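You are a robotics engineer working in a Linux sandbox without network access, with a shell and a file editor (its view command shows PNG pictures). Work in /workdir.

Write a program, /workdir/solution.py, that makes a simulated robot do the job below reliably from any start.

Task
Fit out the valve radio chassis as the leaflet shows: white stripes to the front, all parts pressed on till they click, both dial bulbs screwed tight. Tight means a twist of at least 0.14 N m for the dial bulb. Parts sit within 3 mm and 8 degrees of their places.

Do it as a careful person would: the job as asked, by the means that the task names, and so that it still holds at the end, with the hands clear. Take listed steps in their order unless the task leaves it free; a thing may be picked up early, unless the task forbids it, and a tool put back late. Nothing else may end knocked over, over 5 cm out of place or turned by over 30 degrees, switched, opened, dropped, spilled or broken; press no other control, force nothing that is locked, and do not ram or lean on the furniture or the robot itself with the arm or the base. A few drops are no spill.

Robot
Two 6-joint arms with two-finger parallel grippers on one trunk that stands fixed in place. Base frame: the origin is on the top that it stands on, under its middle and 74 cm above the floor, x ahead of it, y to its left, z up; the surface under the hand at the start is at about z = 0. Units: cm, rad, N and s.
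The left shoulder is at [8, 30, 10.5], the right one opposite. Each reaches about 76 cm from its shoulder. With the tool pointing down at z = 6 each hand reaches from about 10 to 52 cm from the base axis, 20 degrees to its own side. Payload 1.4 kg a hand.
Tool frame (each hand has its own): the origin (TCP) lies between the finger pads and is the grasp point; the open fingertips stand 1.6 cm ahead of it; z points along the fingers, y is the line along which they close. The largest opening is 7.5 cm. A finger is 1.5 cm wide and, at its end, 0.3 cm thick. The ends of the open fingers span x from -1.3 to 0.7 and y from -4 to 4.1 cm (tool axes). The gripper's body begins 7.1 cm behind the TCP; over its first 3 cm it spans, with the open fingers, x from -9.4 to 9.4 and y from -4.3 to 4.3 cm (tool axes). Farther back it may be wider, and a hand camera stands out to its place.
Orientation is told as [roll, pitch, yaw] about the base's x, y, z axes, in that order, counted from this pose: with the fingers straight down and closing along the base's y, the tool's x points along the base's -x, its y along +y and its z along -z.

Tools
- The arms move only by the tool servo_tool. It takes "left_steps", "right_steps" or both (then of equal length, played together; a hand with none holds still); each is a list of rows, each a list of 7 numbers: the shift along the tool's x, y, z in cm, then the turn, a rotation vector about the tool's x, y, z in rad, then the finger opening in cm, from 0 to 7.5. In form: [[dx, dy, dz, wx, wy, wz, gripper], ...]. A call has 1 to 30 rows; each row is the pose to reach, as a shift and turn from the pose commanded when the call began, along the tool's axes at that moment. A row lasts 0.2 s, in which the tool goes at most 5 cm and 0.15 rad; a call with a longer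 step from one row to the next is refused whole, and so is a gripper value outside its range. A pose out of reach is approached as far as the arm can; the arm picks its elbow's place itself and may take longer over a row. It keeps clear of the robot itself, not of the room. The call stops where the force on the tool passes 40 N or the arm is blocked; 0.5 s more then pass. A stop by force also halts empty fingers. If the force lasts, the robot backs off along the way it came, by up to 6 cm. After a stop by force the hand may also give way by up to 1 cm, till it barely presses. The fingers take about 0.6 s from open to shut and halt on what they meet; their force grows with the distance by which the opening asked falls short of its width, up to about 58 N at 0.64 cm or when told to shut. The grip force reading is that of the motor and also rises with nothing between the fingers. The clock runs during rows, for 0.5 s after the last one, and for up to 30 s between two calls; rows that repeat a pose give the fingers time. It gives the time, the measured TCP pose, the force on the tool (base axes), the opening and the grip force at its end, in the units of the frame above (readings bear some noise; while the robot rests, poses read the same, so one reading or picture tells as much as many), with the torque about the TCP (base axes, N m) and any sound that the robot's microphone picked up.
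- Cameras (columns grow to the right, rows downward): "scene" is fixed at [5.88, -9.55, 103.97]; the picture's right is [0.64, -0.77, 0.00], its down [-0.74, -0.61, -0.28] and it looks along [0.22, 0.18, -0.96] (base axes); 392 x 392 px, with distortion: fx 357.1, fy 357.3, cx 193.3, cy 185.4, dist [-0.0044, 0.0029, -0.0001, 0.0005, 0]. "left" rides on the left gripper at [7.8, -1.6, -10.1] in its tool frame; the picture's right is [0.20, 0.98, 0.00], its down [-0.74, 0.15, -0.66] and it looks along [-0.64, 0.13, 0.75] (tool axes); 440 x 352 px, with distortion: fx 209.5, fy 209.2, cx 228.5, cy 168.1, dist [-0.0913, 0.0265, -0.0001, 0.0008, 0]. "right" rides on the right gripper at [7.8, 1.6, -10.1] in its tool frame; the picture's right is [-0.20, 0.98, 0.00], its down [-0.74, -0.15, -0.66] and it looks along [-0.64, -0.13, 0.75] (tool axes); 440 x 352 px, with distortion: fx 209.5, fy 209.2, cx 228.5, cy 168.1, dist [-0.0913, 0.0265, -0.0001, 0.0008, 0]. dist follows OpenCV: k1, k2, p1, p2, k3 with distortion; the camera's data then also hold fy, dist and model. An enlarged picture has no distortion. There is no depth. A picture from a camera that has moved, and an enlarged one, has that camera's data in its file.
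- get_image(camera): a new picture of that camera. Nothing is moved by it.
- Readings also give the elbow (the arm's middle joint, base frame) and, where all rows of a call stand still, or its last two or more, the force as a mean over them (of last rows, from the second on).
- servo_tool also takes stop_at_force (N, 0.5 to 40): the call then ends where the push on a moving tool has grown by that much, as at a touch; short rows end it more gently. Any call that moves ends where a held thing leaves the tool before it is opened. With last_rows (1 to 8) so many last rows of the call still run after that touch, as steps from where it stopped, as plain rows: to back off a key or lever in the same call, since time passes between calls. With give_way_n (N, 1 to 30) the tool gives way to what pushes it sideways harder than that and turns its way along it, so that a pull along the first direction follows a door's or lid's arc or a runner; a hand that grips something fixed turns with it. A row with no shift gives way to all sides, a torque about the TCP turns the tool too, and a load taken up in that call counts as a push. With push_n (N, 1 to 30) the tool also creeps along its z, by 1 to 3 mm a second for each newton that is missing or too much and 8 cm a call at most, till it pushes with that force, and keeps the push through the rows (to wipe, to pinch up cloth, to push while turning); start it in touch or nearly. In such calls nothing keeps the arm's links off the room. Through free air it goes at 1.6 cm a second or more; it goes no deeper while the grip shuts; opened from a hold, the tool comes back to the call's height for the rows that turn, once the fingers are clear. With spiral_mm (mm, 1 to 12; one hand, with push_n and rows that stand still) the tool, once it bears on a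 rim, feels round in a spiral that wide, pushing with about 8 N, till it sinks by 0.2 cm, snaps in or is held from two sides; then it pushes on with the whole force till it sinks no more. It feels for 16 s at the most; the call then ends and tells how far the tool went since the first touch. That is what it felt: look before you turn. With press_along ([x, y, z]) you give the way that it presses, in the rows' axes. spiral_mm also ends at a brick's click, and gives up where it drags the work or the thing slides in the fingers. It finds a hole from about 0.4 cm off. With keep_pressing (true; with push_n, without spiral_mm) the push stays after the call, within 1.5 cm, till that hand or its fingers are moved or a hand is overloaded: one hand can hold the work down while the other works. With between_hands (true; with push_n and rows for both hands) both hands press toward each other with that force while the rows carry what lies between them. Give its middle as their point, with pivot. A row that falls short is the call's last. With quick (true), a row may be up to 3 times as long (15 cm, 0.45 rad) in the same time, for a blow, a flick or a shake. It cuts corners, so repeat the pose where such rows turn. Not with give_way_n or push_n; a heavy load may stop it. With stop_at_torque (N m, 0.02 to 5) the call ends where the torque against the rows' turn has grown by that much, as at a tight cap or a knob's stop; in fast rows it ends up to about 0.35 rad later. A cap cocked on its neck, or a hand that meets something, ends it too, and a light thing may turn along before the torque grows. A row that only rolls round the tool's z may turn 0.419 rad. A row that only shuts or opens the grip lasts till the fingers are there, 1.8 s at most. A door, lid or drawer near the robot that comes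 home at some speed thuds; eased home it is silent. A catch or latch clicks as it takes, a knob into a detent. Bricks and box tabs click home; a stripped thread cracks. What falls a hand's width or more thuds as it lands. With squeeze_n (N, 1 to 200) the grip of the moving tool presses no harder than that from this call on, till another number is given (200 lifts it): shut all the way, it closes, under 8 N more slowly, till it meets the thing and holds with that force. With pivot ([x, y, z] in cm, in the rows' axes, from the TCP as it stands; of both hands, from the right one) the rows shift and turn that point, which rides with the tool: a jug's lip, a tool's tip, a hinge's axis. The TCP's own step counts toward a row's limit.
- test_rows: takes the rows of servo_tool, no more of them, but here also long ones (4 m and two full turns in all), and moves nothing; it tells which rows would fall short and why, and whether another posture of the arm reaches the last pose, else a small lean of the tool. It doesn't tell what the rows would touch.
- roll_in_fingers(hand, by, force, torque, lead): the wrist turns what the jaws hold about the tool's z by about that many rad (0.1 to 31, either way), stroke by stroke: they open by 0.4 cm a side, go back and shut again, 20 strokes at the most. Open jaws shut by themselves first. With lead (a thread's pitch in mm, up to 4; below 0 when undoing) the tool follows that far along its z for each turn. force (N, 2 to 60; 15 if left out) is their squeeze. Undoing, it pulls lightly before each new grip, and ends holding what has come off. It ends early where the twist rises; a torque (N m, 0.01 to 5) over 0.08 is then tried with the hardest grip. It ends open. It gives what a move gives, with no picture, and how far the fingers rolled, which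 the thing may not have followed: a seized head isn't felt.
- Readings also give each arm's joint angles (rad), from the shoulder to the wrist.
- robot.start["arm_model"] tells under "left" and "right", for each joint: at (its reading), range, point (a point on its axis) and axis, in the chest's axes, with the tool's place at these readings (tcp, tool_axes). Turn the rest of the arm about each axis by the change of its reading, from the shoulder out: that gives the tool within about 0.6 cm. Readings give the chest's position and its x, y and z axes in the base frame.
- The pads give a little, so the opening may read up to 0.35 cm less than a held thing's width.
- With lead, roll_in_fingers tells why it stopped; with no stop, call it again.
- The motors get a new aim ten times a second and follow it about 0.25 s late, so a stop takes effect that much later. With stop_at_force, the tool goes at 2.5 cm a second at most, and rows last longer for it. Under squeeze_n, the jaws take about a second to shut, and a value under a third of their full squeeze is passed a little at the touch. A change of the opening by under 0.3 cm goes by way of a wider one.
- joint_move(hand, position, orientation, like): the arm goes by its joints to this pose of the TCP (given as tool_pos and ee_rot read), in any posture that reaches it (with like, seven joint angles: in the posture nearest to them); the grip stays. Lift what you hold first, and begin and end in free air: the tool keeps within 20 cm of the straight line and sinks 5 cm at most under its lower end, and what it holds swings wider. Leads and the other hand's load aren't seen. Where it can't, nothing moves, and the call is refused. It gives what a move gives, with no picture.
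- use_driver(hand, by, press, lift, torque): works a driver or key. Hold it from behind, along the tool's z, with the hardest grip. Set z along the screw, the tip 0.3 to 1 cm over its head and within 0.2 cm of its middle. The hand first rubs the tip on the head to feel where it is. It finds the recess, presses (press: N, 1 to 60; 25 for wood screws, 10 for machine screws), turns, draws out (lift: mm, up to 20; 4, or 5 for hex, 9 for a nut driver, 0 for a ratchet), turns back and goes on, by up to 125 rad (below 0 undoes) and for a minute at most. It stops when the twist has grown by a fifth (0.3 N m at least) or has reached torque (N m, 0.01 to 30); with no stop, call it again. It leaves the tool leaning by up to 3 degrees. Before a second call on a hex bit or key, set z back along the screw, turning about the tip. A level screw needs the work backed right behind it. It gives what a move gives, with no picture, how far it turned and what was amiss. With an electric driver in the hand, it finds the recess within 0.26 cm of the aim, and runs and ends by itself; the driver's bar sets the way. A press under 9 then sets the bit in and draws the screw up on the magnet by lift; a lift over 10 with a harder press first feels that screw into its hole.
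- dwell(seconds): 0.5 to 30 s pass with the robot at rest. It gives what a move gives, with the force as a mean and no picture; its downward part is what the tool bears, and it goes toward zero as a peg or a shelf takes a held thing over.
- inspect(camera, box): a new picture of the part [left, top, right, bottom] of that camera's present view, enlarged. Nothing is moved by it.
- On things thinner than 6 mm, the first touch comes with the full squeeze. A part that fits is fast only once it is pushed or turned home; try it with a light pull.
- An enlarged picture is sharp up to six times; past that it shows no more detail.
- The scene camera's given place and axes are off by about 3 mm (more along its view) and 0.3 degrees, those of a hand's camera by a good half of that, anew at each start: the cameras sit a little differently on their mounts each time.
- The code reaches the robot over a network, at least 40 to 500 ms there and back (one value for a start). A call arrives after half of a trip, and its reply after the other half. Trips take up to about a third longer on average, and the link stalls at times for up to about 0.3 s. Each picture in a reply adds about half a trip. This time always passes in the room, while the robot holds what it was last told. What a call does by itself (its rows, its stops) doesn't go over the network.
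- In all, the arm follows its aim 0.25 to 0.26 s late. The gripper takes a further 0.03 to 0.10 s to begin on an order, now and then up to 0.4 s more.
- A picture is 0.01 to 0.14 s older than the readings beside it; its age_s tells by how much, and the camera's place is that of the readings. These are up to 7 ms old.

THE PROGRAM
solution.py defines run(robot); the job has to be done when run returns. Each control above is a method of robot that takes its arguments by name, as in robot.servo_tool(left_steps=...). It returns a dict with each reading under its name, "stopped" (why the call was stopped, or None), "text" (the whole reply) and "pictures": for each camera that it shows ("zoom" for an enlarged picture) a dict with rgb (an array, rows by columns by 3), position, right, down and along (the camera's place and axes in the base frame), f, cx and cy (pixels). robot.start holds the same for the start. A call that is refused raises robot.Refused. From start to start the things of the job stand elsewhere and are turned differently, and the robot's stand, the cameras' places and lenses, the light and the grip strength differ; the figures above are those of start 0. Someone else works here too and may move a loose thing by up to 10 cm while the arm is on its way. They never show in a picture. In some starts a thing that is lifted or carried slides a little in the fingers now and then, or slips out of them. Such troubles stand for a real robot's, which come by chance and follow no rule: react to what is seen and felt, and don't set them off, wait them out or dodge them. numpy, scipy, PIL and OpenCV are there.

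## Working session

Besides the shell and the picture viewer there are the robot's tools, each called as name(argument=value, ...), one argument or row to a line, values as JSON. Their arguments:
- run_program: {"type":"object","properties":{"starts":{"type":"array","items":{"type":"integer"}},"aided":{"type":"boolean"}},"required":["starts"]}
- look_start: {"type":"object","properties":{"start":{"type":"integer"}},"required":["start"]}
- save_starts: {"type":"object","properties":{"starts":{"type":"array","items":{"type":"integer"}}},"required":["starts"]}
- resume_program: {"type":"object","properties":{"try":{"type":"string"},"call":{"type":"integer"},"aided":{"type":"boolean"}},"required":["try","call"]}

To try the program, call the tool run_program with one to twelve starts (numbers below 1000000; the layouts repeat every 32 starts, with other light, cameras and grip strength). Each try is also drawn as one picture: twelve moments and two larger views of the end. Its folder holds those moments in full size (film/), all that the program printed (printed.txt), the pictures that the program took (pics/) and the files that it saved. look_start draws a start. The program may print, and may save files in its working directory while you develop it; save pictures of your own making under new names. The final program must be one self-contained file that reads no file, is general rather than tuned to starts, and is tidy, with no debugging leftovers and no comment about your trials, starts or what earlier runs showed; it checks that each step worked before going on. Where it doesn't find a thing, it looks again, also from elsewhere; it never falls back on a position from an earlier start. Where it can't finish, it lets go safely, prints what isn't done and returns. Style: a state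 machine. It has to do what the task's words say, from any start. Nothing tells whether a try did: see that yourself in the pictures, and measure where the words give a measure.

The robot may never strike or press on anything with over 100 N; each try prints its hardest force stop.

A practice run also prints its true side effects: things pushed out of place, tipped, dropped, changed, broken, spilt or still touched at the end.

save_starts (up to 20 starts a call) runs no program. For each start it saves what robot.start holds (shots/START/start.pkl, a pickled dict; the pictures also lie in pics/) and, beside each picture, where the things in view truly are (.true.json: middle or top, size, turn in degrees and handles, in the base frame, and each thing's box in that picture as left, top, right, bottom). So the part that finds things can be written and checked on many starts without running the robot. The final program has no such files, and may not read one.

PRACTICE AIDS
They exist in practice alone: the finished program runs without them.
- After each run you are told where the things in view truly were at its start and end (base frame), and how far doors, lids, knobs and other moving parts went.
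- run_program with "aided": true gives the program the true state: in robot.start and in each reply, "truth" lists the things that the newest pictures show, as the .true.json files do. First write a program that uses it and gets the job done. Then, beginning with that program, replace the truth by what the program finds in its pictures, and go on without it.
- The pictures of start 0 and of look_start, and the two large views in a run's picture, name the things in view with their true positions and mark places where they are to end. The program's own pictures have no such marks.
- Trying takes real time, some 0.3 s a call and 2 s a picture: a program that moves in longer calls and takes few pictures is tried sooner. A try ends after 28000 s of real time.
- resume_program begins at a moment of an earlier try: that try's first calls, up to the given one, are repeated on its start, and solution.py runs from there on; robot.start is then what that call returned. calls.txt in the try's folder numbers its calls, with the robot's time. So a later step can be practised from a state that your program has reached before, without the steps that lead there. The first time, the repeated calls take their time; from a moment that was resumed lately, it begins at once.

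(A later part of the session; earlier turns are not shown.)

View /workdir/tmp/s.png

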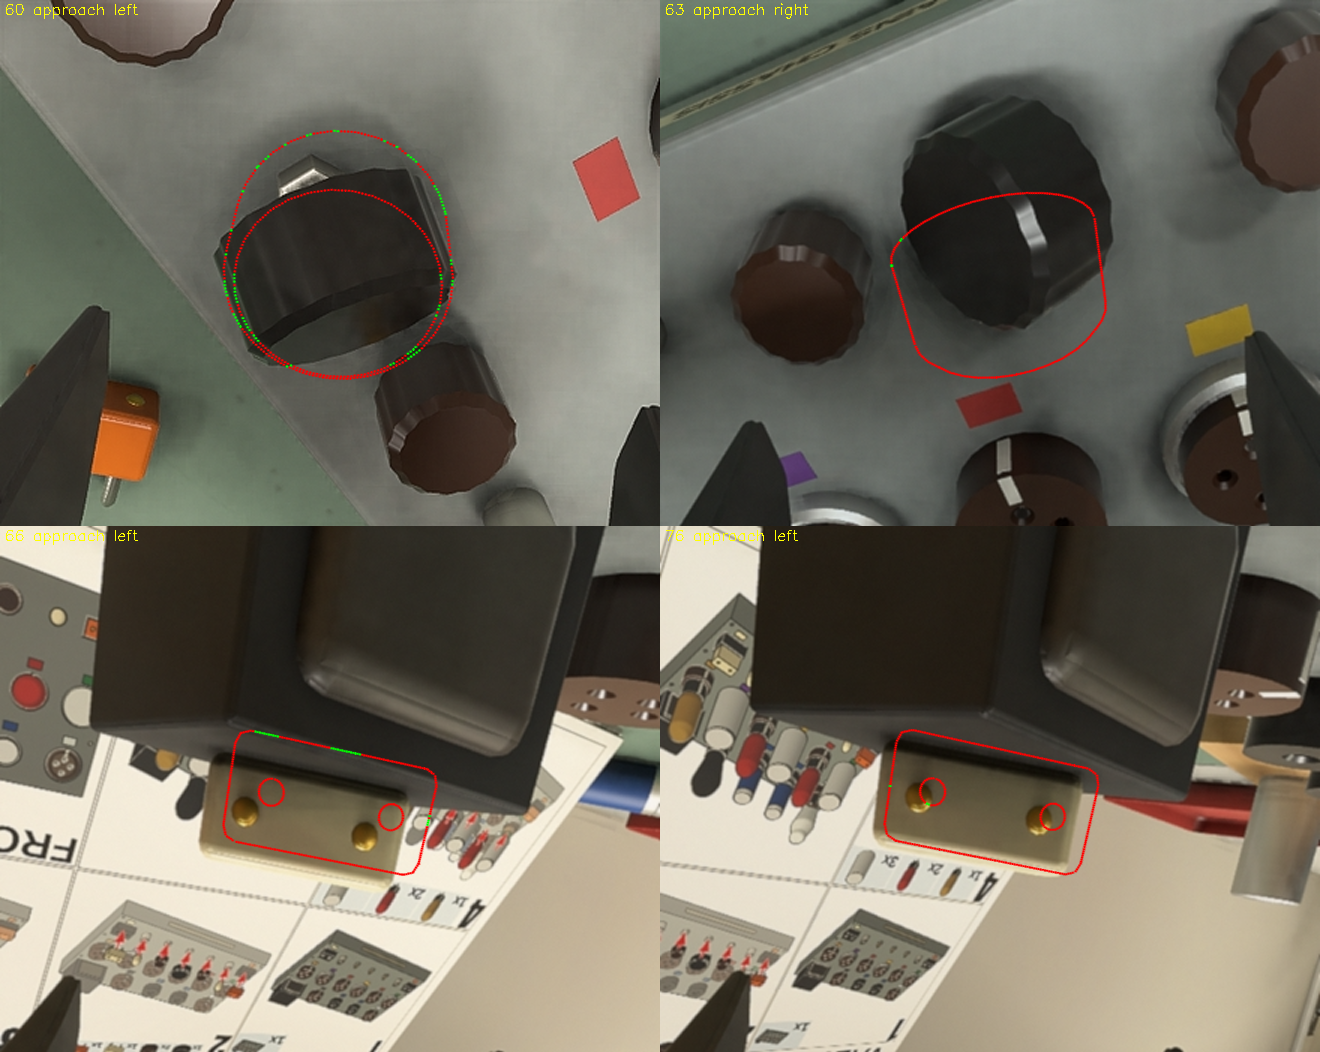

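```bash
cd /workdir && wc -l src/*.py && cat src/d_arm.py
```

```text
   145 src/a_geom.py
   417 src/b_vision.py
   313 src/c_models.py
   400 src/d_arm.py
   114 src/e_paths.py
   290 src/f_bench.py
   197 src/g_plan.py
   665 src/h_job.py
  2541 total


# ---------------------------------------------------------------- keeping clear of things
class Room:
    """Boxes and cylinders over the table, to be kept clear of."""

    def __init__(self, bulk):
        self.poses = np.array([T for T, _, _ in bulk], np.float32)
        self.halves = np.array([half for _, half, _ in bulk], np.float32)
        self.round = np.array([is_round for _, _, is_round in bulk])
        self.extent = (np.abs(self.poses[:, :3, :3]) @ self.halves[:, :, None])[:, :, 0]

    def clearance(self, balls, most=3.0):
        """For balls (x, y, z, radius) of any leading shape: the room around each, up to so much."""
        flat = balls.reshape(-1, 4).astype(np.float32).T.copy()
        gaps = np.minimum(flat[2] - flat[3], most)
        reach = flat[3] + most
        low, high = flat[:3] - reach, flat[:3] + reach
        starts, ends = self.poses[:, :3, 3] - self.extent, self.poses[:, :3, 3] + self.extent
        for k in np.flatnonzero((starts < high.max(1, initial=-999)).all(1) & (ends > low.min(1, initial=999)).all(1)):
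            near = np.flatnonzero(((starts[k, :, None] < high) & (ends[k, :, None] > low)).all(0))
            out = np.abs(self.poses[k, :3, :3].T @ (flat[:3, near] - self.poses[k, :3, 3:]))
            if self.round[k]:
                out = np.array([np.hypot(out[0], out[1]), out[2]]) - self.halves[k, 1:, None]
            else:
                out -= self.halves[k, :, None]
            distance = np.linalg.norm(np.maximum(out, 0), axis=0) + np.minimum(out.max(0), 0)
            gaps[near] = np.minimum(gaps[near], distance - flat[3, near])
        return gaps.reshape(balls.shape[:-1])


def finger_balls():
    """One finger as balls; y counts outwards from its inner face."""
    balls = []
    for z, radius, count in ((1.42, 0.2, 3), (0.75, 0.32, 3), (-0.15, 0.48, 3), (-1.25, 0.68, 3), (-2.6, 0.95, 3)):
        for x in np.linspace(0.6 - 0.8 * radius, z - 2.15 + 1.2 * radius, count):
            balls.append((x, radius, z, radius))
    return np.array(balls + [(x, 1.35, z, 1.4) for x, z in ((-0.6, -4.6), (-2.8, -4.6), (-5.0, -4.9), (-0.6, -6.4), (-8.0, -7.0))])


FINGER_BALLS = finger_balls()
TIP_BALLS = 18
BODY_BALLS = np.array([(x, y, -8.3, 1.6) for x in (-0.8, -4.4, -7.9) for y in (-2.9, 0, 2.9)]
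                      + [(-4.4, 0, -11.5, 3.4), (-7.6, 0, -10.3, 2.1), (-4.4, 0, -16.6, 4.3)])
CAMERA_BALLS = np.array([(8.4, 1.7, -10.7, 2.2), (5.2, 1.1, -11.2, 1.3), (2.2, 0.6, -11.4, 1.3)])
GUARDED_BALLS = np.array([(x, side * y, z, r) for side in (1, -1) for x, y, z, r in (
    (0, 3.9, 1.4, 0.05), (-0.6, 5.1, -4.6, 1.1), (-5, 5.1, -4.9, 0.85), (-8, 5.1, -7, 1.1), (-0.8, 2.9, -8.3, 1.15), (-7.9, 2.9, -8.3, 1.0))]
    + [(-4.4, 0, -11.5, 2.5), (-4.4, 0, -16.6, 2.4), (8.4, 1.7, -10.7, 0.9), (4, 0.9, -11.3, 0.65)])
CAMERA_MOUNT = {"left": pose(rot((-0.599, -0.488, 1.303)), (7.758, -1.606, -9.998)),
                "right": pose(rot((-0.515, -0.633, 1.690)), (7.762, 1.607, -10.069))}
FIELD = np.linspace(-1.4, 1.4, 57)
NO_LOAD = np.zeros((0, 4))


def fingers_at(opening):
    finger = FINGER_BALLS + np.multiply.outer(np.divide(opening, 2), [0, 1, 0, 0])[..., None, :]
    return np.stack([finger, finger * (1, -1, 1, 1)], -2).reshape(finger.shape[:-2] + (2 * len(FINGER_BALLS), 4))


def moved_balls(T, balls):
    centres = apply(T, balls[..., :3])
    return np.concatenate([centres, np.broadcast_to(balls[..., 3:], centres.shape[:-1] + (1,))], -1)


def from_line(points, start, end):
    """Distances of rows of points from the lines between two points."""
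    start, span = start[..., None, :], (end - start)[..., None, :]
    share = np.clip(((points - start) * span).sum(-1) / (span * span).sum(-1), 0, 1)
    return np.linalg.norm(points - start - share[..., None] * span, axis=-1)


def guard_gap(side, q):
    """About how far the hand is from where the robot itself stops it short of its trunk, the arm's base or the upper arm."""
    T, points, axes = arm_chain(side, q)
    base, shoulder, elbow, wrist, centre = (points[..., k, :] for k in range(5))
    hand = apply(T, GUARDED_BALLS[:, :3] * (1, -1 if side == "left" else 1, 1))
    hand = np.concatenate([hand, np.stack([centre - 4.0 * axes[..., 4, :], wrist], -2)], -2)
    back = 0.73 * np.cross(unit(elbow - shoulder), axes[..., 1, :])
    out = np.maximum(np.abs(hand - ARM_BASE[side] - 0.85 * EX) - (1.05, 8.45, 4.65), 0)
    gaps = [from_line(hand, 0 * EZ, 6.2 * EZ) - 4.9, from_line(hand, base, base + 10 * EZ) - 5.25,
            np.linalg.norm(out, axis=-1) - 2.7, from_line(hand, shoulder + back, elbow + back) - 5.7]
    return (np.min(gaps, 0) - np.r_[GUARDED_BALLS[:, 3], 3.5, 4.45]).min(-1)


def dense(path, step=0.03):
    """A path of joint angles with no joint going farther than so much from point to point."""
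    path = np.asarray(path)
    counts = np.maximum(np.ceil(np.abs(np.diff(path[:, :6], axis=0)).max(1) / step), 1).astype(int)
    return np.vstack([a + (b - a) * np.arange(n)[:, None] / n for a, b, n in zip(path, path[1:], counts)] + [path[-1]])


def gripper_solids(opening):
    """What the gripper hides from its own camera, with a little to spare."""
    corners = np.array([(0.75, -0.12, 1.75), (-0.7, -0.12, 1.75), (0.75, 0.5, 1.75), (-0.7, 0.5, 1.75),
                        (0.85, -0.05, -5.6), (0.85, 3.0, -5.6), (-7.9, -0.05, -5.6), (-7.9, 3.0, -5.6)])
    fingers = [hull_planes((corners + (0, opening / 2, 0)) * (1, side, 1)) for side in (1, -1)]
    return Solids(fingers + [box_planes((-9.6, -6.5, -16), (1.0, 6.5, -5.5))])


# ---------------------------------------------------------------- one arm
STIFFNESS = np.array([80.0, 80.0, 80.0, 10.0, 10.0, 10.0])
FRICTION = np.array([5.0, 10.0, 9.0, 8.0, 7.0, 8.0]) * 1e-3
JOINT_COSTS = np.array([1.0, 1.0, 0.8, 0.6, 0.6, 0.4])
# How far the hand may truly lie from its readings, in six groups of six: the joints' zeros, their sag under the
# hand's weight, their errors that change with their angles, the stand, the camera's mount, and the rest.
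ERROR_SIZES = np.array([(0.015, 0.03, 0.04, 0.045, 0.035, 0.035), (0.001, 0.03, 0.04, 0.045, 0.02, 0.005),
                        (0.005, 0.05, 0.015, 0.01, 0.01, 0.003), (1.3, 0.8, 0.5, 0.01, 0.01, 0.02),
                        (0.12, 0.12, 0.15, 0.004, 0.004, 0.004), (0.045, 0.045, 0.045, 0.002, 0.002, 0.002)]).ravel()
JOINTS, STAND, MOUNT, REST = slice(0, 18), slice(18, 24), slice(24, 30), slice(30, 36)


def kinship(q, other, width):
    """How alike postures are, from 0 to 1."""
    return np.exp(-(((q - other) * JOINT_COSTS / width) ** 2).sum(-1))


class Mishap(Exception):
    """A move ended otherwise than it was meant to."""


class Arm:
    """Moves one arm, and learns from its camera where its hand truly is."""

    def __init__(self, robot, side):
        self.robot, self.side = robot, side
        self.errors, self.doubt, self.snapped = np.zeros(36), np.diag(ERROR_SIZES ** 2), False
        self.parking = np.array([1.1 if side == "left" else -0.45, -0.5, 1.5, 1.0, 0, 0])
        self.read(robot.start)
        self.aim, self.aim_known = self.joints.copy(), False
        self.opening, self.last_look, self.troubles, self.barred = 7.5, self.joints, [], []
        self.lens, self.gain = View(robot.start["pictures"][side]), np.ones(3, np.float32)
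        self.fixed_balls = np.vstack([BODY_BALLS, CAMERA_BALLS * (1, -1 if side == "left" else 1, 1, 1)])
        self.field = self.free_field()
        q = np.random.default_rng(0).uniform((-2.3, -0.9, 0.3, 0.4, -0.9, -1.9), (2.3, 1.0, 2.7, 1.48, 0.9, 1.9), (14000, 6))
        T = forward(side, q)
        self.lookouts = q[(np.abs(T[:, 2, 3] - 24) < 9) & (T[:, 2, 2] < -0.6) & (T[:, 0, 3] > 0)]
        self.novelty = np.ones(len(self.lookouts))

    def read(self, reply):
        q = joints_from_reading(self.side, reply[self.side + "_joint angles"])
        weights = np.repeat([100.0, 1500.0], 3)
        gap = difference(pose_from_reading(self.side, reply), forward(self.side, q)) * weights
        rows = np.vstack([jacobian(self.side, q) * weights[:, None], 2000 * np.eye(6)])
        self.joints = q + np.linalg.lstsq(rows, np.r_[gap, np.zeros(6)], rcond=None)[0]
        self.width = reply[self.side + "_gripper_width"]
        self.force = np.array(reply.get(self.side + "_mean force", reply[self.side + "_force"]))
        self.twist = reply[self.side + "_torque"][2]
        self.snapped |= any(line.startswith("heard") and ("snap" in line or "click" in line) for line in reply["text"].splitlines())
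        return reply

    def parked(self):
        return np.abs(self.joints - self.parking).max() < 0.1

    # where the hand is
    def error_terms(self, q):
        T, points, axes = arm_chain(self.side, q)
        levers = T[..., None, :3, 3] - 12 * T[..., None, :3, 2] - 4 * T[..., None, :3, 0] - points
        return np.stack([np.ones_like(q), (levers[..., 0] * axes[..., 1] - levers[..., 1] * axes[..., 0]) / 30, np.cos(q) - 0.7], -2)

    def joint_errors(self, q):
        return (self.errors[JOINTS].reshape(3, 6) * self.error_terms(q)).sum(-2)

    def ends(self):
        base, stand, mount, rest = pose(p=ARM_BASE[self.side]), self.errors[STAND], self.errors[MOUNT], self.errors[REST]
        return nudged(base, stand) @ inv(base), nudged(np.eye(4), mount + rest)

    def hand(self, q=None):
        q = self.joints if q is None else q
        before, after = self.ends()
        return before @ forward(self.side, q + self.joint_errors(q)) @ after

    def solve(self, T):
        """The readings at which the hand truly has these poses, and how far they are inside its reach."""
        before, after = self.ends()
        true, margin = inverse(self.side, inv(before) @ T @ inv(after))
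        q = true - self.joint_errors(true - self.joint_errors(true))
        return q, np.minimum(margin, np.minimum(q - JOINT_LOW, JOINT_HIGH - q).min(-1))

    def sensitivity(self, point):
        """How the errors shift and turn the hand, told about a point in the room."""
        T, J = self.hand(), jacobian(self.side, self.joints, point)
        own = lever(point - T[:3, 3]) @ np.kron(np.eye(2), T[:3, :3])
        return np.hstack([J * term for term in self.error_terms(self.joints)] + [lever(point - ARM_BASE[self.side]), own, own])

    def uncertainty(self, point):
        G = self.sensitivity(point)
        return G @ self.doubt @ G.T

    def learn(self, fit, T, own=np.zeros((6, 6))):
        """Takes in that a thing at T, give or take its own covariance, was seen as the fit tells. Gives its likeliest pose."""
        G = -self.sensitivity(T[:3, 3])
        before = G @ self.doubt @ G.T + own
        weight, step = np.linalg.inv(before), difference(fit.T, T)
        gain = self.doubt @ G.T @ weight
        self.errors = self.errors + gain @ step
        self.doubt = self.doubt - gain @ (before - np.linalg.inv(weight + fit.information)) @ gain.T
        return nudged(T, own @ weight @ step)

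    def distrust(self, share):
        """Gives up a share of what was learnt."""
        self.doubt = self.doubt + share * (np.diag(ERROR_SIZES ** 2) - self.doubt)

    def forget_locals(self):
        kept = np.ones(36)
        kept[REST] = 0.9 * np.exp(-np.abs(self.joints - self.last_look).sum() / 0.5)
        fresh = (1 - kept ** 2) * ERROR_SIZES ** 2
        fresh[STAND] += np.array([0.015, 0.015, 0, 0, 0, 0.0003]) ** 2
        self.errors, self.doubt = self.errors * kept, self.doubt * np.outer(kept, kept) + np.diag(fresh)
        self.last_look = self.joints

    # pictures
    def look(self, points=None, size=None):
        """A picture, enlarged on some points with so much around them if they are given."""
        self.forget_locals()
        if points is None:
            picture = self.robot.get_image(camera=self.side)["pictures"][self.side]
        else:
            pixels, depth = self.aimed(self.lens).project(np.atleast_2d(points))
            rim = size * self.lens.focal[0] / np.maximum(depth, 3.0)[:, None]
            low, high, whole = (pixels - rim).min(0), (pixels + rim).max(0), self.lens.size
            span = whole * np.clip(((high - low) / whole).max(), 0.17, 0.99)
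            corner = np.clip((low + high - span) / 2, 0, whole - span - 1)
            picture = self.robot.inspect(camera=self.side, box=[int(v) for v in (*corner, *(corner + span))])["pictures"]["zoom"]
        return self.aimed(View(picture))

    def aimed(self, view):
        T = self.hand()
        view.camera, view.blockers, view.gain = T @ CAMERA_MOUNT[self.side], gripper_solids(self.width).at(T), self.gain
        return view

    def sight(self, q, spots, near):
        """How well the camera would show spots (point and normal) from each posture, from 0 to 1."""
        cameras, spots = (self.hand(q) @ CAMERA_MOUNT[self.side]).astype(np.float32), spots.astype(np.float32)
        rays = spots[:, :3] - cameras[:, None, :3, 3]
        local, distance = rays @ cameras[:, :3, :3], np.linalg.norm(rays, axis=-1)
        cells = (local[..., :2] / np.maximum(local[..., 2:], 0.1) + FIELD[-1]) / (FIELD[1] - FIELD[0])
        cells = np.clip(cells + 0.5, 0, len(FIELD) - 1).astype(np.int16)
        facing = np.clip(-(rays * spots[:, 3:6]).sum(-1) / distance / 0.4 - 0.85, 0, 1)
        return self.field[cells[..., 1], cells[..., 0]] * np.minimum(near / distance, 1) ** 2 * facing

    def free_field(self):
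        """The directions in which the camera sees past the open fingers."""
        view = self.aimed(self.lens)
        points = apply(view.camera, 30 * np.stack(np.broadcast_arrays(FIELD, FIELD[:, None], 1.0), -1).reshape(-1, 3))
        free = view.shows(points, 10).reshape(len(FIELD), -1).astype(np.uint8)
        return np.clip((cv2.distanceTransform(free, cv2.DIST_L2, 3) - 1) / 3.5, 0, 1) ** 0.7

    # room taken up
    def balls(self, q, opening, load=NO_LOAD, T=None):
        """The hand, what it holds and the arm as balls; the fingertips come first."""
        T = self.hand(q) if T is None else T
        _, points, axes = arm_chain(self.side, q)
        links = [points[..., 4, :] - 4.0 * axes[..., 4, :], points[..., 3, :]]
        links += [points[..., 3, :] + s * (points[..., 2, :] - points[..., 3, :]) for s in (0.25, 0.5, 0.75, 1.0)]
        links = np.stack(links, -2)
        links = np.concatenate([links, np.full(links.shape[:-1] + (1,), 5.0)], -1)
        return np.concatenate([moved_balls(T, fingers_at(opening)), moved_balls(T, np.vstack([self.fixed_balls, load])), links], -2)

    def clearance(self, room, q, opening, load=NO_LOAD, T=None):
        """The room around each ball, and last that which the robot's own guard may still grant."""
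        balls = self.balls(q, opening, load, T)
        gaps = room.clearance(balls)
        if len(load):
            points, held = arm_chain(self.side, q)[1], slice(-6 - len(load), -6)
            for a, b, radius in ((0, 1, 4.6), (1, 2, 3.7)):
                distance = from_line(balls[..., held, :3], points[..., a, :], points[..., b, :])
                gaps[..., held] = np.minimum(gaps[..., held], distance - load[:, 3] - radius)
        return np.concatenate([gaps, self.guard(q)[..., None] + 0.2], -1)

    def guard(self, q):
        """How far the hand is from where the robot stops it, less about the postures that the robot has barred."""
        errors = [(max(guard_gap(self.side, other), 0) + 0.4) * kinship(q, other, 0.35) for other in self.barred]
        return guard_gap(self.side, q) - np.max(errors, 0, initial=0)

    def allowed(self, q):
        """Whether the robot's own guard lets the arm have these joint angles. Where that is in doubt, the robot is asked."""
        if not -0.2 < self.guard(q) < 3.0:
            return self.guard(q) > 0
        for folded in ((-0.95, 2.15, 1.1), (-0.6, 1.6, 1.3)):
            way = [self.aim] + [np.r_[end[0], folded, end[4:]] for end in (self.aim, q)] + [q]
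            aims = np.vstack([np.linspace(a, b, 11)[1:] for a, b in zip(way, way[1:])])
            if "30 (row" not in self.robot.test_rows(**self.rows(aims))["text"]:
                return True
        self.barred.append(q)
        return False

    def barred_on(self, path):
        """Asks the robot about a path; gives the first joint angles on it that its guard bars, if there are any."""
        aims = path[np.linspace(len(path) - 1, 0, min(len(path), 30)).astype(int)[::-1]]
        row = re.search(r"row (\d+):[^;]*would meet", self.robot.test_rows(**self.rows(aims))["text"])
        return aims[int(row[1]) - 1] if row else None

    def shyness(self, q):
        """A cost for postures like those in which something has gone wrong."""
        return sum(2.5 * kinship(q, other, 0.2) for other in self.troubles)

    def bulk(self, q):
        """This arm as something for the other one to keep clear of."""
        points = arm_chain(self.side, q)[1]
        upper = [np.r_[points[1] + s * (points[2] - points[1]), 5.0] for s in (0, 0.25, 0.5, 0.75)]
        balls = np.vstack([self.balls(q, 7.5)[2 * len(FINGER_BALLS) - 8:], upper, np.r_[self.hand(q)[:3, 3], 4.0]])
        return [post_at(x, y, r + 3, z - r - 3, z + r + 3) for x, y, z, r in balls] + [post_at(*points[0, :2], 7.0, 0, 12)]

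    # moving
    def rows(self, aims):
        steps = inv(forward(self.side, self.aim)) @ forward(self.side, aims)
        turns = rotvec(steps[:, :3, :3])
        for before, turn in zip(turns, turns[1:]):
            if before @ turn < -4:
                turn -= 2 * np.pi * unit(turn)
        return {self.side + "_steps": np.c_[steps[:, :3, 3], turns, np.full(len(steps), self.opening)].tolist()}

    def play(self, aims, opening=None, **options):
        """Sends joint aims as rows."""
        self.opening = self.opening if opening is None else float(np.clip(opening, 0, 7.5))
        aims = np.clip(np.atleast_2d(aims), JOINT_LOW + 0.002, JOINT_HIGH - 0.002)
        for first in range(0, len(aims), 30):
            way = np.vstack([self.aim, aims[first:first + 30]])
            reply = self.read(self.robot.servo_tool(**self.rows(way[1:]), **options))
            self.aim = way[-1]
            self.aim_known &= bool(guard_gap(self.side, way[1:]).min() > 2.0)
            if reply["stopped"] or "out of reach" in reply["text"]:
                self.aim, self.aim_known = self.joints.copy(), False
                short = re.search(r"\(row (\d+):.*short by ([\d.]+) cm", reply["text"])
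                if short and not reply["stopped"]:
                    # Only a stop takes the aim back to where the hand is; a push stays on.
                    last = way[int(short[1]) - 1:][:2]
                    self.aim = last.mean(0) if np.abs(last[1] - last[0]).max() < 0.05 else self.aim
                self.barred += [self.aim] * ("would meet" in reply["text"])
                raise Mishap(reply["stopped"] or "the arm fell short")

    def follow(self, path, speed=1.0, opening=None, rest=0, **options):
        """Goes from the present aim through the joint aims of a path, starting and ending gently."""
        path = np.vstack([self.aim, np.clip(path, JOINT_LOW + 0.002, JOINT_HIGH - 0.002)])
        path = dense(np.c_[path, np.r_[np.ravel(speed)[0], np.broadcast_to(speed, len(path) - 1)]])
        path, speed = path[:, :6], path[1:, 6]
        T = forward(self.side, path)
        shifts = np.linalg.norm(np.diff(T[:, :3, 3], axis=0), axis=1)
        turns = np.linalg.norm(rotvec(T[1:, :3, :3] @ np.swapaxes(T[:-1, :3, :3], 1, 2)), axis=1)
        lengths = np.max([shifts / 4.7, turns / 0.14, np.abs(np.diff(path, axis=0)).max(1) / 0.2], axis=0) / speed
        marks = np.r_[0, np.cumsum(lengths + 1e-9)]
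        count = int(np.ceil(marks[-1] + min(marks[-1], 2.0)))
        pace = np.minimum(np.minimum(np.arange(1, count + 1), np.arange(count, 0, -1)) / 3, 1.0)
        pace = pace if marks[-1] <= pace.sum() else np.ones(count)
        times = np.cumsum(pace) / pace.sum() * marks[-1]
        aims = np.array([np.interp(times, marks, column) for column in path.T]).T
        self.play(np.vstack([aims] + [aims[-1]] * rest), opening, **options)

    def renew_aim(self):
        """In free air: makes the robot's aim and the one reckoned with here the same again."""
        q = np.clip(self.joints, JOINT_LOW + 0.03, JOINT_HIGH - 0.03)
        T = forward(self.side, q)
        angles = Rotation.from_matrix(T[:3, :3] @ TOOL_DOWN).as_euler("xyz")
        try:
            self.read(self.robot.joint_move(hand=self.side, position=T[:3, 3].tolist(), orientation=angles.tolist()))
        except self.robot.Refused:
            return
        self.aim, self.aim_known = q, True

    def miss(self, q, point):
        """How far a point that rides with the hand, and the hand's turn, are from where they would be at q."""
        gap = jacobian(self.side, self.joints, point) @ (q - self.joints)
        return np.linalg.norm(gap[:3]), np.linalg.norm(gap[3:])

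    def settle(self, T, point=None, within=0.1, tries=4):
        """Works off what friction leaves between the hand and a pose close by."""
        q = self.solve(T)[0]
        point = T[:3, 3] if point is None else point
        for _ in range(tries):
            shift, turn = self.miss(q, point)
            if shift < within and turn < 0.2 * within:
                return
            if not self.aim_known:
                self.aim = self.joints + np.clip(self.aim - self.joints, -2 * FRICTION, 2 * FRICTION)
            lead = np.clip(self.aim - self.joints - 0.3 * (q - self.joints), -3 * FRICTION, 3 * FRICTION)
            self.follow([q + np.where(np.abs(q - self.joints) > 2 * FRICTION, 0.8 * FRICTION * np.sign(q - self.joints), lead)], 0.6)

    def leading(self, path, pushes, point):
        """Aims that lead a path of readings by the joints' friction and by pushes downwards."""
        lead, aims = np.clip(self.aim - self.joints, -1.5 * FRICTION, 1.5 * FRICTION), []
        for before, q, push in zip(path, path[1:], pushes):
            lead = lead + (FRICTION * np.sign(q - before) - lead) * np.clip(np.abs(q - before) / 0.002 - 0.3, 0, 0.6)
            aims.append(q + lead + self.give(q, point, push))
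        return aims

    def glide(self, path, speed, push=0.0, point=0 * EZ, rest=0):
        """Follows a path of readings closely, with a push downwards that grows along it."""
        self.follow(self.leading(path, push * np.linspace(0, 1, len(path))[1:] ** 2, point), speed, rest=rest)

    def trace(self, path, push, point):
        """Follows a path of readings closely, a row to each point, pushing downwards all the way."""
        self.play(self.leading(path, np.full(len(path), push), point))

    def give(self, q, point, push):
        """How far the soft joints give way when a point on the hand pushes down so hard."""
        _, points, axes = arm_chain(self.side, q)
        return np.cross(axes, point[..., None, :] - points)[..., 2] * -push / 100 / STIFFNESS

    def grip(self, opening, squeeze=200):
        self.play([self.aim] * 3, opening, squeeze_n=squeeze)
```

```bash
cd /workdir && cat src/e_paths.py src/g_plan.py
```

```text
# ---------------------------------------------------------------- ways through the room
TRAVEL_GAP, TRAVEL_HEIGHT = 1.5, 6.0
# Shoulder, elbow and wrist pitch of postures in which an arm swings over the bench.
RAISED = [(-0.3, 1.7, 0.9), (-0.5, 1.5, 1.2), (0.1, 1.2, 0.9), (-0.65, 1.85, 1.4)]


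def ladder(arm, q, pivot):
    """Joint angles that raise a point of the hand step by step, the hand leaning out as little as its wrist and body allow."""
    T = arm.hand(q)
    point = apply(T, pivot)
    out = np.array([np.cos(q[0]), np.sin(q[0]), 0])
    leans, shifts = (g.ravel() for g in np.meshgrid(np.arange(0, 1.3, 0.03), [0, 1.5, 4, 8, -1.5, -4, -8]))
    leaning = pose(rot(np.outer(leans, np.cross(out, EZ))), point + np.outer(shifts, out)) @ shifted(T, -point)
    rungs, guard = [q], max(arm.guard(q), 0.3)
    for height in np.arange(1.0, 25.0, 1.5):
        options, margins = arm.solve(shifted(leaning, height * EZ))
        good = np.flatnonzero((margins > 0.02) & (np.abs(options - rungs[-1]).max(1) < 0.6))
        if not len(good):
            break
        tight = np.maximum(min(guard + 0.15 * height - 0.3, 1.6) - arm.guard(options[good]), 0)
        rungs.append(options[good[np.argmin((leans + 0.15 * np.abs(shifts))[good] + tight)]])
    return np.array(rungs)


def way_out(arm, room, q, opening):
    """The rungs that raise the hand from around a thing till it is clear, open or shut; and the least room on the way."""
    rungs = ladder(arm, q, np.zeros(3))
    narrow, shut, wide = (arm.clearance(room, rungs, width).min(-1) for width in (opening, 0.0, 7.5))
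    clear = np.minimum(np.minimum(shut, wide), 1.2)
    best = np.argmax(clear - 0.05 * np.arange(len(clear)))
    count = max(best + 1, 3)
    return rungs[:count], min(narrow[1:count].min(initial=9), clear[best] - 0.45)


def misses(nodes, q):
    """By how much the straight links between postures miss one more."""
    spans, towards = (nodes - nodes[:, None]) * JOINT_COSTS, ((q - nodes) * JOINT_COSTS)[:, None]
    share = np.clip((towards * spans).sum(-1) / ((spans * spans).sum(-1) + 1e-9), 0, 1)
    return np.linalg.norm(towards - share[..., None] * spans, axis=-1)


def route(arm, room, goal, opening, load=NO_LOAD):
    """A clear path of joint angles from where the arm is to a goal, with a speed for each point; None if there is none."""
    def gaps(path):
        return arm.clearance(room, path, opening, load).min(-1)

    def lowest(path):
        balls = arm.balls(path, opening, load)
        return (balls[..., 2] - balls[..., 3]).min(-1)

    def climb(q):
        """Small steps up and away from things, where the straight way up is blocked."""
        steps = [q]
        for _ in range(24):
            options = np.clip(steps[-1] + rng.normal(0, 0.025, (50, 6)) / JOINT_COSTS, JOINT_LOW + 0.03, JOINT_HIGH - 0.03)
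            worth = np.minimum(gaps(options), 2.5) + 0.25 * lowest(options) - 2 * np.linalg.norm(options[:, 1:4] - RAISED[-1], axis=1)
            steps.append(options[np.argmax(worth)])
        return np.array(steps)

    held = moved_balls(arm.hand(), load)
    pivot = load[np.argmin(held[:, 2]), :3] if len(load) else np.zeros(3)
    up, down = ladder(arm, arm.joints, pivot), ladder(arm, goal, pivot)
    rng, chains, refusals = np.random.default_rng(0), [(0, up), (len(up), down)], 0
    for extra in (0, 60, 200):
        if extra:
            chains += [(0, climb(arm.joints)), (len(up), climb(goal))]
        shares = np.repeat(np.linspace(0, 1, 5), len(RAISED))[:, None] * np.ones(6)
        vias = arm.joints + np.vstack([shares, rng.uniform(-0.1, 1.1, (extra, 6))]) * (goal - arm.joints)
        vias[:, 1:4] = np.resize(RAISED, (len(vias), 3))
        vias[len(shares):] = np.clip(vias[len(shares):] + rng.normal(0, 0.35, (extra, 6)), JOINT_LOW + 0.1, JOINT_HIGH - 0.1)
        nodes = np.vstack([chain for _, chain in chains] + [vias])
        room_at, height = gaps(nodes), lowest(nodes)
        lengths = np.linalg.norm((nodes[:, None] - nodes) * JOINT_COSTS, axis=2)
        tools = forward(arm.side, nodes)[:, :3, 3]
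        short = (np.linalg.norm(tools[:, None] - tools, axis=2) < 6) & (lengths < 0.3)
        wanted = TRAVEL_GAP if extra < 200 else 0.5
        free = (room_at >= wanted) & (height >= TRAVEL_HEIGHT)
        needs = np.where(short, np.minimum(np.minimum.outer(room_at, room_at) - 0.1, wanted), wanted)
        usable = np.outer(free, free) | (short & (needs > 0))
        for (root, chain), end in zip(chains, np.cumsum([len(chain) for _, chain in chains])):
            k = np.r_[root, end - len(chain) + 1:end]
            needs[k[:-1], k[1:]] = needs[k[1:], k[:-1]] = min(room_at[root] - 0.15, 0.15)
            usable[k[:-1], k[1:]] = usable[k[1:], k[:-1]] = True
        lengths = np.where(usable, lengths + 0.01 + 0.3 * lengths * np.exp(-np.minimum.outer(room_at, room_at)), 0)
        checked = set()
        for _ in range(120):
            cost, previous = dijkstra(lengths, indices=len(up), return_predecessors=True)
            if np.isinf(cost[0]):
                break
            way = [0]
            while way[-1] != len(up):
                way.append(previous[way[-1]])
            for a, b in zip(way, way[1:]):
                if (a, b) not in checked:
                    between = dense(nodes[[a, b]])
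                    along = gaps(between)
                    if along.min() < needs[a, b] or (not short[a, b] and free[a] and lowest(between).min() < TRAVEL_HEIGHT - 1):
                        # The links that pass close to a posture deep in something needn't be tried.
                        passing = misses(nodes, between[np.argmin(along)]) < 0.04 * (wanted - along.min())
                        lengths[passing & ~short] = lengths[a, b] = lengths[b, a] = 0
                        break
                    checked.add((a, b))
            else:
                path = dense(nodes[way])[1:]
                barred = arm.barred_on(path) if len(path) > 1 else None
                if barred is None:
                    return path, np.clip(gaps(path) / 2.5, 0.25, 1.0)
                refusals += 1
                if refusals > 20 or (barred == goal).all():
                    return None
                lengths[misses(nodes, barred) < 0.3 * min(np.linalg.norm((nodes[[0, len(up)]] - barred) * JOINT_COSTS, axis=1).min(), 0.6) + 1e-6] = 0
    return None


# ---------------------------------------------------------------- how to take a part to its seat
LEANS = np.radians([0, 10, 20, 30, 40, 44, 48, 55, 70, 90, 110, 130, 138])
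FINGER_PLAY, STOP_COST = 0.9, 1.5
SLACK = np.r_[np.full(TIP_BALLS, 0.12), np.full(2 * len(FINGER_BALLS) - TIP_BALLS, 0.25), np.full(len(BODY_BALLS) + 9, 0.6), 0.15]


class Grips:
    """Tool poses on a kind of part. The exact ones come first; the rough ones only serve to fetch it from where it lies."""

    def __init__(self, kind):
        ways = [(lean, height, back) for lean in np.r_[LEANS, -LEANS[1:]] for height in kind.heights for back in kind.backs]
        count, period = len(kind.widths), len(kind.widths) // kind.turns
        way, azimuth = np.divmod(np.arange(len(ways) * count), count)
        lean, height, back = np.array(ways)[way].T
        exact = pose(rot_z(azimuth * 2 * np.pi / count) @ rot_y(-lean) @ TOOL_DOWN, np.outer(height, EZ)) @ pose(p=np.outer(-back, EZ))
        rough, widths, openings, costs = self.rough(kind)
        self.exact = np.arange(len(exact))
        self.tools = np.concatenate([exact, rough])
        self.pinches = np.r_[np.outer(height, EZ), rough[:, :3, 3]]
        self.widths = np.r_[kind.widths[azimuth], widths]
        self.openings = np.r_[kind.widths[azimuth] + FINGER_PLAY, openings]
        self.costs = np.r_[0.3 * (back - kind.backs[0]), costs]
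        # Grips that the part's symmetry makes alike share a key.
        self.keys = np.r_[way * period + azimuth % period, len(ways) * period + np.arange(len(rough))]

    @staticmethod
    def rough(kind, count=9000):
        rng = np.random.default_rng(0)
        centres, across, widths = (np.array(column)[np.arange(count) % len(column)] for column in zip(*kind.pinches))
        across = across * rng.choice([-1, 1], (count, 1))
        tilt, skew, cant, side = rng.uniform(-1, 1, (4, count)) * [[1.0], [0.45], [0.4], [0.3]]
        cant[(across[:, 2] != 0) | (kind.turns == 2)] *= 0.37
        back, play = rng.uniform(0.3, 1.35, count), rng.uniform(0.5, np.minimum(7.4 - widths, 2.0))
        upright = np.stack([np.cross(across, EX), across, np.tile(EX, (count, 1))], -1)
        R = upright @ rot(np.outer(cant, EX)) @ rot_z(skew) @ rot_y(tilt)
        tools = pose(R, centres) @ pose(p=np.c_[np.zeros(count), side, -back])
        own = Room(placed(kind.bulk, pose(p=20 * EZ)))
        gaps = own.clearance(moved_balls(shifted(tools, 20 * EZ), fingers_at(widths + play))).min(-1)
        costs = 0.6 + 1.5 * np.abs(skew) + 0.4 * back + np.exp(-np.maximum(gaps, 0) / 0.2) + 2 * (widths > 5)
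        return (column[gaps > 0.12] for column in (tools, widths, widths + play, costs))


grips_on = lru_cache(None)(Grips)


class Holds:
    """All the ways in which the hands can hold a part at some places with some of its grips, each with its cost."""

    def __init__(self, kind, places, among, rise, rooms, push=0.0):
        grips = grips_on(kind)
        ups = places[:, 2, :3].astype(np.float32)
        sideways, upward = (ups @ grips.tools[among, :3, axis].T.astype(np.float32) for axis in (1, 2))
        level = (np.abs(sideways) < 0.2) | (among >= len(grips.exact))
        free_below = (places[:, 2, 3:] > SOCKET_TOP) | (len(places) == 1)
        pairs = np.argwhere(level & (upward < np.where(free_below, -0.05, -0.55)))
        found = [np.zeros((0, 10))]
        for number, (arm, room) in enumerate(rooms.items()):
            for chunk in np.array_split(pairs, 1 + len(pairs) // 3000):
                place, grip = chunk[:, 0], among[chunk[:, 1]]
                tools = places[place] @ grips.tools[grip]
                near = inverse(arm.side, tools)[1] > -0.2
                place, grip, tools = place[near], grip[near], tools[near]
                q, margin = arm.solve(tools)
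                margin = np.minimum(margin, arm.solve(shifted(tools, rise * EZ))[1])
                place, grip, tools, q, margin = (column[margin > 0.025] for column in (place, grip, tools, q, margin))
                gaps = arm.clearance(room, q, grips.openings[grip], T=shifted(tools, -0.015 * push * EZ)) - SLACK
                if push:
                    gaps[:, -1] = np.minimum(gaps[:, -1], arm.guard(q + arm.give(q, places[place, :3, 3], push)))
                gap = gaps.min(-1)
                cost = (grips.costs[grip] + 0.9 * np.arccos(np.minimum(-tools[:, 2, 2], 1)) + 2 * np.abs(tools[:, 2, 1])
                        + 0.3 * np.abs(q[:, 4]) + 0.08 * np.abs(q[:, 5]) + np.exp(-margin / 0.08) + np.exp(-np.maximum(gap, -1) / 0.25)
                        + 4 * np.exp(-np.maximum(gaps[:, -1], -1) / 0.6) + arm.shyness(q)
                        + (3 if push else 0.5) * np.exp((0.5 - np.maximum(q[:, 2], 0.4)) / 0.15))
                found.append(np.c_[place, grip, np.full(len(q), number), cost, q][gap > -0.25])
        found = np.vstack(found)
        self.place, self.grip, self.arm = found[:, :3].T.astype(int)
        self.places, self.cost, self.q = places, found[:, 3], found[:, 4:]
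        self.key, self.key_count = 2 * grips.keys[self.grip] + self.arm, 2 * grips.keys.max() + 2

    def least_by_key(self, costs):
        least = np.full(self.key_count, np.inf)
        np.minimum.at(least, self.key, costs)
        return least

    def least_by_place(self, costs):
        least = np.full(len(self.places), np.inf)
        np.minimum.at(least, self.place, costs)
        return least


def free_spots(part, bench, count=14):
    """Open places on the mat, handy for both arms if may be."""
    cells = bench.cells(2.5)
    size = max(part.kind.radius, (part.kind.top + part.kind.tail) / 2) + 1.5
    inside = (apply(inv(bench.chassis), cells)[:, 1] < 34 - size) & (cells[:, 0] > size - 2) & (np.linalg.norm(cells, axis=1) > 14)
    cells = cells[inside & (bench.level(cells) == 0)] * (1, 1, 0)
    around = cells[:, None] + np.vstack([share * size * circle(12) for share in (0, 0.5, 1)]) + 1.2 * EZ
    cells = cells[Room(bench.bulk(part)).clearance(np.dstack([around, np.zeros(around.shape[:2])])).min(1) > 0.9]
    reach = np.array([np.linalg.norm(cells - base, axis=1) for base in ARM_BASE.values()])
    costs, spots = np.abs(reach - 34).min(0) + 0.3 * np.clip(reach.max(0) - 45, 0, 15), []
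    while len(spots) < count and np.isfinite(costs.min(initial=np.inf)):
        spots.append(cells[np.argmin(costs)])
        costs[np.linalg.norm(cells - spots[-1], axis=1) < 5.5] = np.inf
    return np.array(spots).reshape(-1, 3)


def resting_places(part, bench, lying):
    """Poses in which the part can be put down, and for each the plank in whose holes it then sits, if any."""
    kind, spots, room = part.kind, free_spots(part, bench)[:, None], Room(bench.bulk(part))
    turns = pose(rot_z(np.arange(6) * np.pi / 3))[:6 if kind.turns == 1 else 1]
    places = list(shifted(kind.rests(True) @ turns, spots).reshape(-1, 4, 4)) if kind.stands else []
    if lying:
        places += list(shifted(kind.rests(False), spots).reshape(-1, 4, 4))
    if kind in BLOCKS or lying and len(spots) < 6:
        # A part that lies high can be taken from low down, and so be stood up with less lean.
        size = (kind.top + kind.tail) / 2 + 0.9
        around = np.c_[np.vstack([share * size * circle(12) + EZ for share in (0.5, 1)]), np.zeros(24)]
        tops = [apply(thing.T, grid(-12, 12, 0, 0, 6, BOARD_TOP)) for thing in bench.furniture if thing.kind.top]
        for spot in np.vstack(tops + [apply(bench.chassis, (7.4, -13.0, TRANSFORMER_TOP))] * (kind in BLOCKS)):
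            if room.clearance(np.r_[spot + 4 * EZ, 3.5]) > 0 and room.clearance(around + np.r_[spot, 0]).min() > 0.5:
                places += list(shifted(kind.rests(False), spot))
    planks = [None] * len(places)
    for plank in (thing for thing in bench.furniture if thing.kind is kind.holes[0]):
        for T in plank.T @ pose(p=[(x, y, BOARD_TOP) for x, y in kind.holes[1]]):
            if room.clearance(moved_balls(shifted(T, 0.4 * EZ), np.c_[kind.radius * circle(8) + EZ, np.zeros(8)])).min() > 0.3:
                places, planks = places + list(T @ turns), planks + [plank] * len(turns)
    return np.array(places).reshape(-1, 4, 4), planks


class Plan:
    """Ways to take a part to its seat, at once or by putting it down between grips; with no seat, out of the way."""

    def __init__(self, part, seat, bench, rooms):
        self.part, self.seat, self.bench, self.rooms, self.arms = part, seat, bench, rooms, list(rooms)
        kind = part.kind
        self.grips = grips_on(kind)
        among = self.grips.exact if part.upright() else np.arange(len(self.grips.tools))
        self.starts = Holds(kind, part.T[None], among, kind.lift, rooms)
        self.seats = Holds(kind, np.reshape([] if seat is None else seat, (-1, 4, 4)), self.grips.exact, kind.rise + 0.4, rooms, 0.7 * kind.push)
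        self.stops, self.planks, self.stop_costs = None, [], None
        self.direct = bool(kind.stripe is None or part.stripe_seen)
        self.finishing = self.seats.least_by_key(self.seats.cost)
        self.costs = self.starts.cost + (self.finishing[self.starts.key] if self.direct else np.inf)
        if len(self.costs) and self.costs.min() > 3.5:
            self.costs = np.minimum(self.costs, self.starts.cost + self.weigh_stops()[self.starts.key])
        self.cost = self.costs.min(initial=np.inf)

    def weigh_stops(self):
        """For each way of holding: the least cost of going on by way of a stop."""
        kind, (places, self.planks) = self.part.kind, resting_places(self.part, self.bench, not self.part.upright())
        among = np.union1d(self.grips.exact, self.starts.grip[np.argsort(self.starts.cost)[:30]])
        stops = self.stops = Holds(kind, places, among, kind.lift, self.rooms)
        direct = (places[stops.place, 2, 2] > 0.7) | (kind.stripe is None)
        stopping = np.full(stops.key_count, np.inf)
        for _ in range(3):
            onward = np.minimum(np.where(direct, self.finishing[stops.key], np.inf), stopping[stops.key])
            value = stops.least_by_place(stops.cost + onward) if self.seat is not None else self.nuisance(places)
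            self.stop_costs = stops.cost + STOP_COST + value[stops.place]
            stopping = stops.least_by_key(self.stop_costs)
        return stopping

    def nuisance(self, places):
        """How much the part would still be in the way at these places."""
        return 20 * np.exp(-np.linalg.norm(places[:, :2, 3] - self.part.T[:2, 3], axis=1) / 4) + 2 * (places[:, 2, 2] < 0.7)

    def picks(self):
        """The best ways to take hold of the part, unlike one another: arm and number of the grip."""
        starts, costs = self.starts, self.costs.copy()
        for _ in range(min(np.isfinite(costs).sum(), 30)):
            k = np.argmin(costs)
            if costs[k] > self.cost + 3:
                return
            yield self.arms[starts.arm[k]], starts.grip[k]
            costs += 0.7 * kinship(starts.q, starts.q[k], 0.3) * (starts.arm == starts.arm[k])
            costs[k] = np.inf

    def goals(self, arm, grip):
        """The best poses to take the part to in this grip; each with whether it is the seat, and with its plank."""
        key, offers = 2 * self.grips.keys[grip] + self.arms.index(arm), []
        for holds in [self.seats] * self.direct + [self.stops] * (self.stops is not None):
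            seated = holds is self.seats
            costs = holds.cost if seated else self.stop_costs
            for k in np.flatnonzero((holds.key == key) & np.isfinite(costs)):
                T = holds.places[holds.place[k]] @ self.grips.tools[holds.grip[k]] @ inv(self.grips.tools[grip])
                shyness = arm.shyness(arm.solve(T @ self.grips.tools[grip])[0]) if arm.troubles else 0
                offers.append((costs[k] + shyness, T, seated, None if seated else self.planks[holds.place[k]]))
        return [offer[1:] for offer in sorted(offers, key=lambda offer: offer[0])[:12]]

    def refuges(self, arm, grip):
        """Poses in which the part can be put down in this grip, whatever may come next; told as goals are."""
        kind = self.part.kind
        places, planks = resting_places(self.part, self.bench, LIES[0] in USUAL[kind][2])
        holds = Holds(kind, places, np.array([grip]), kind.lift, {arm: self.rooms[arm]})
        for k in holds.place[np.argsort(holds.cost)[:6]]:
            yield places[k], False, planks[k]
```

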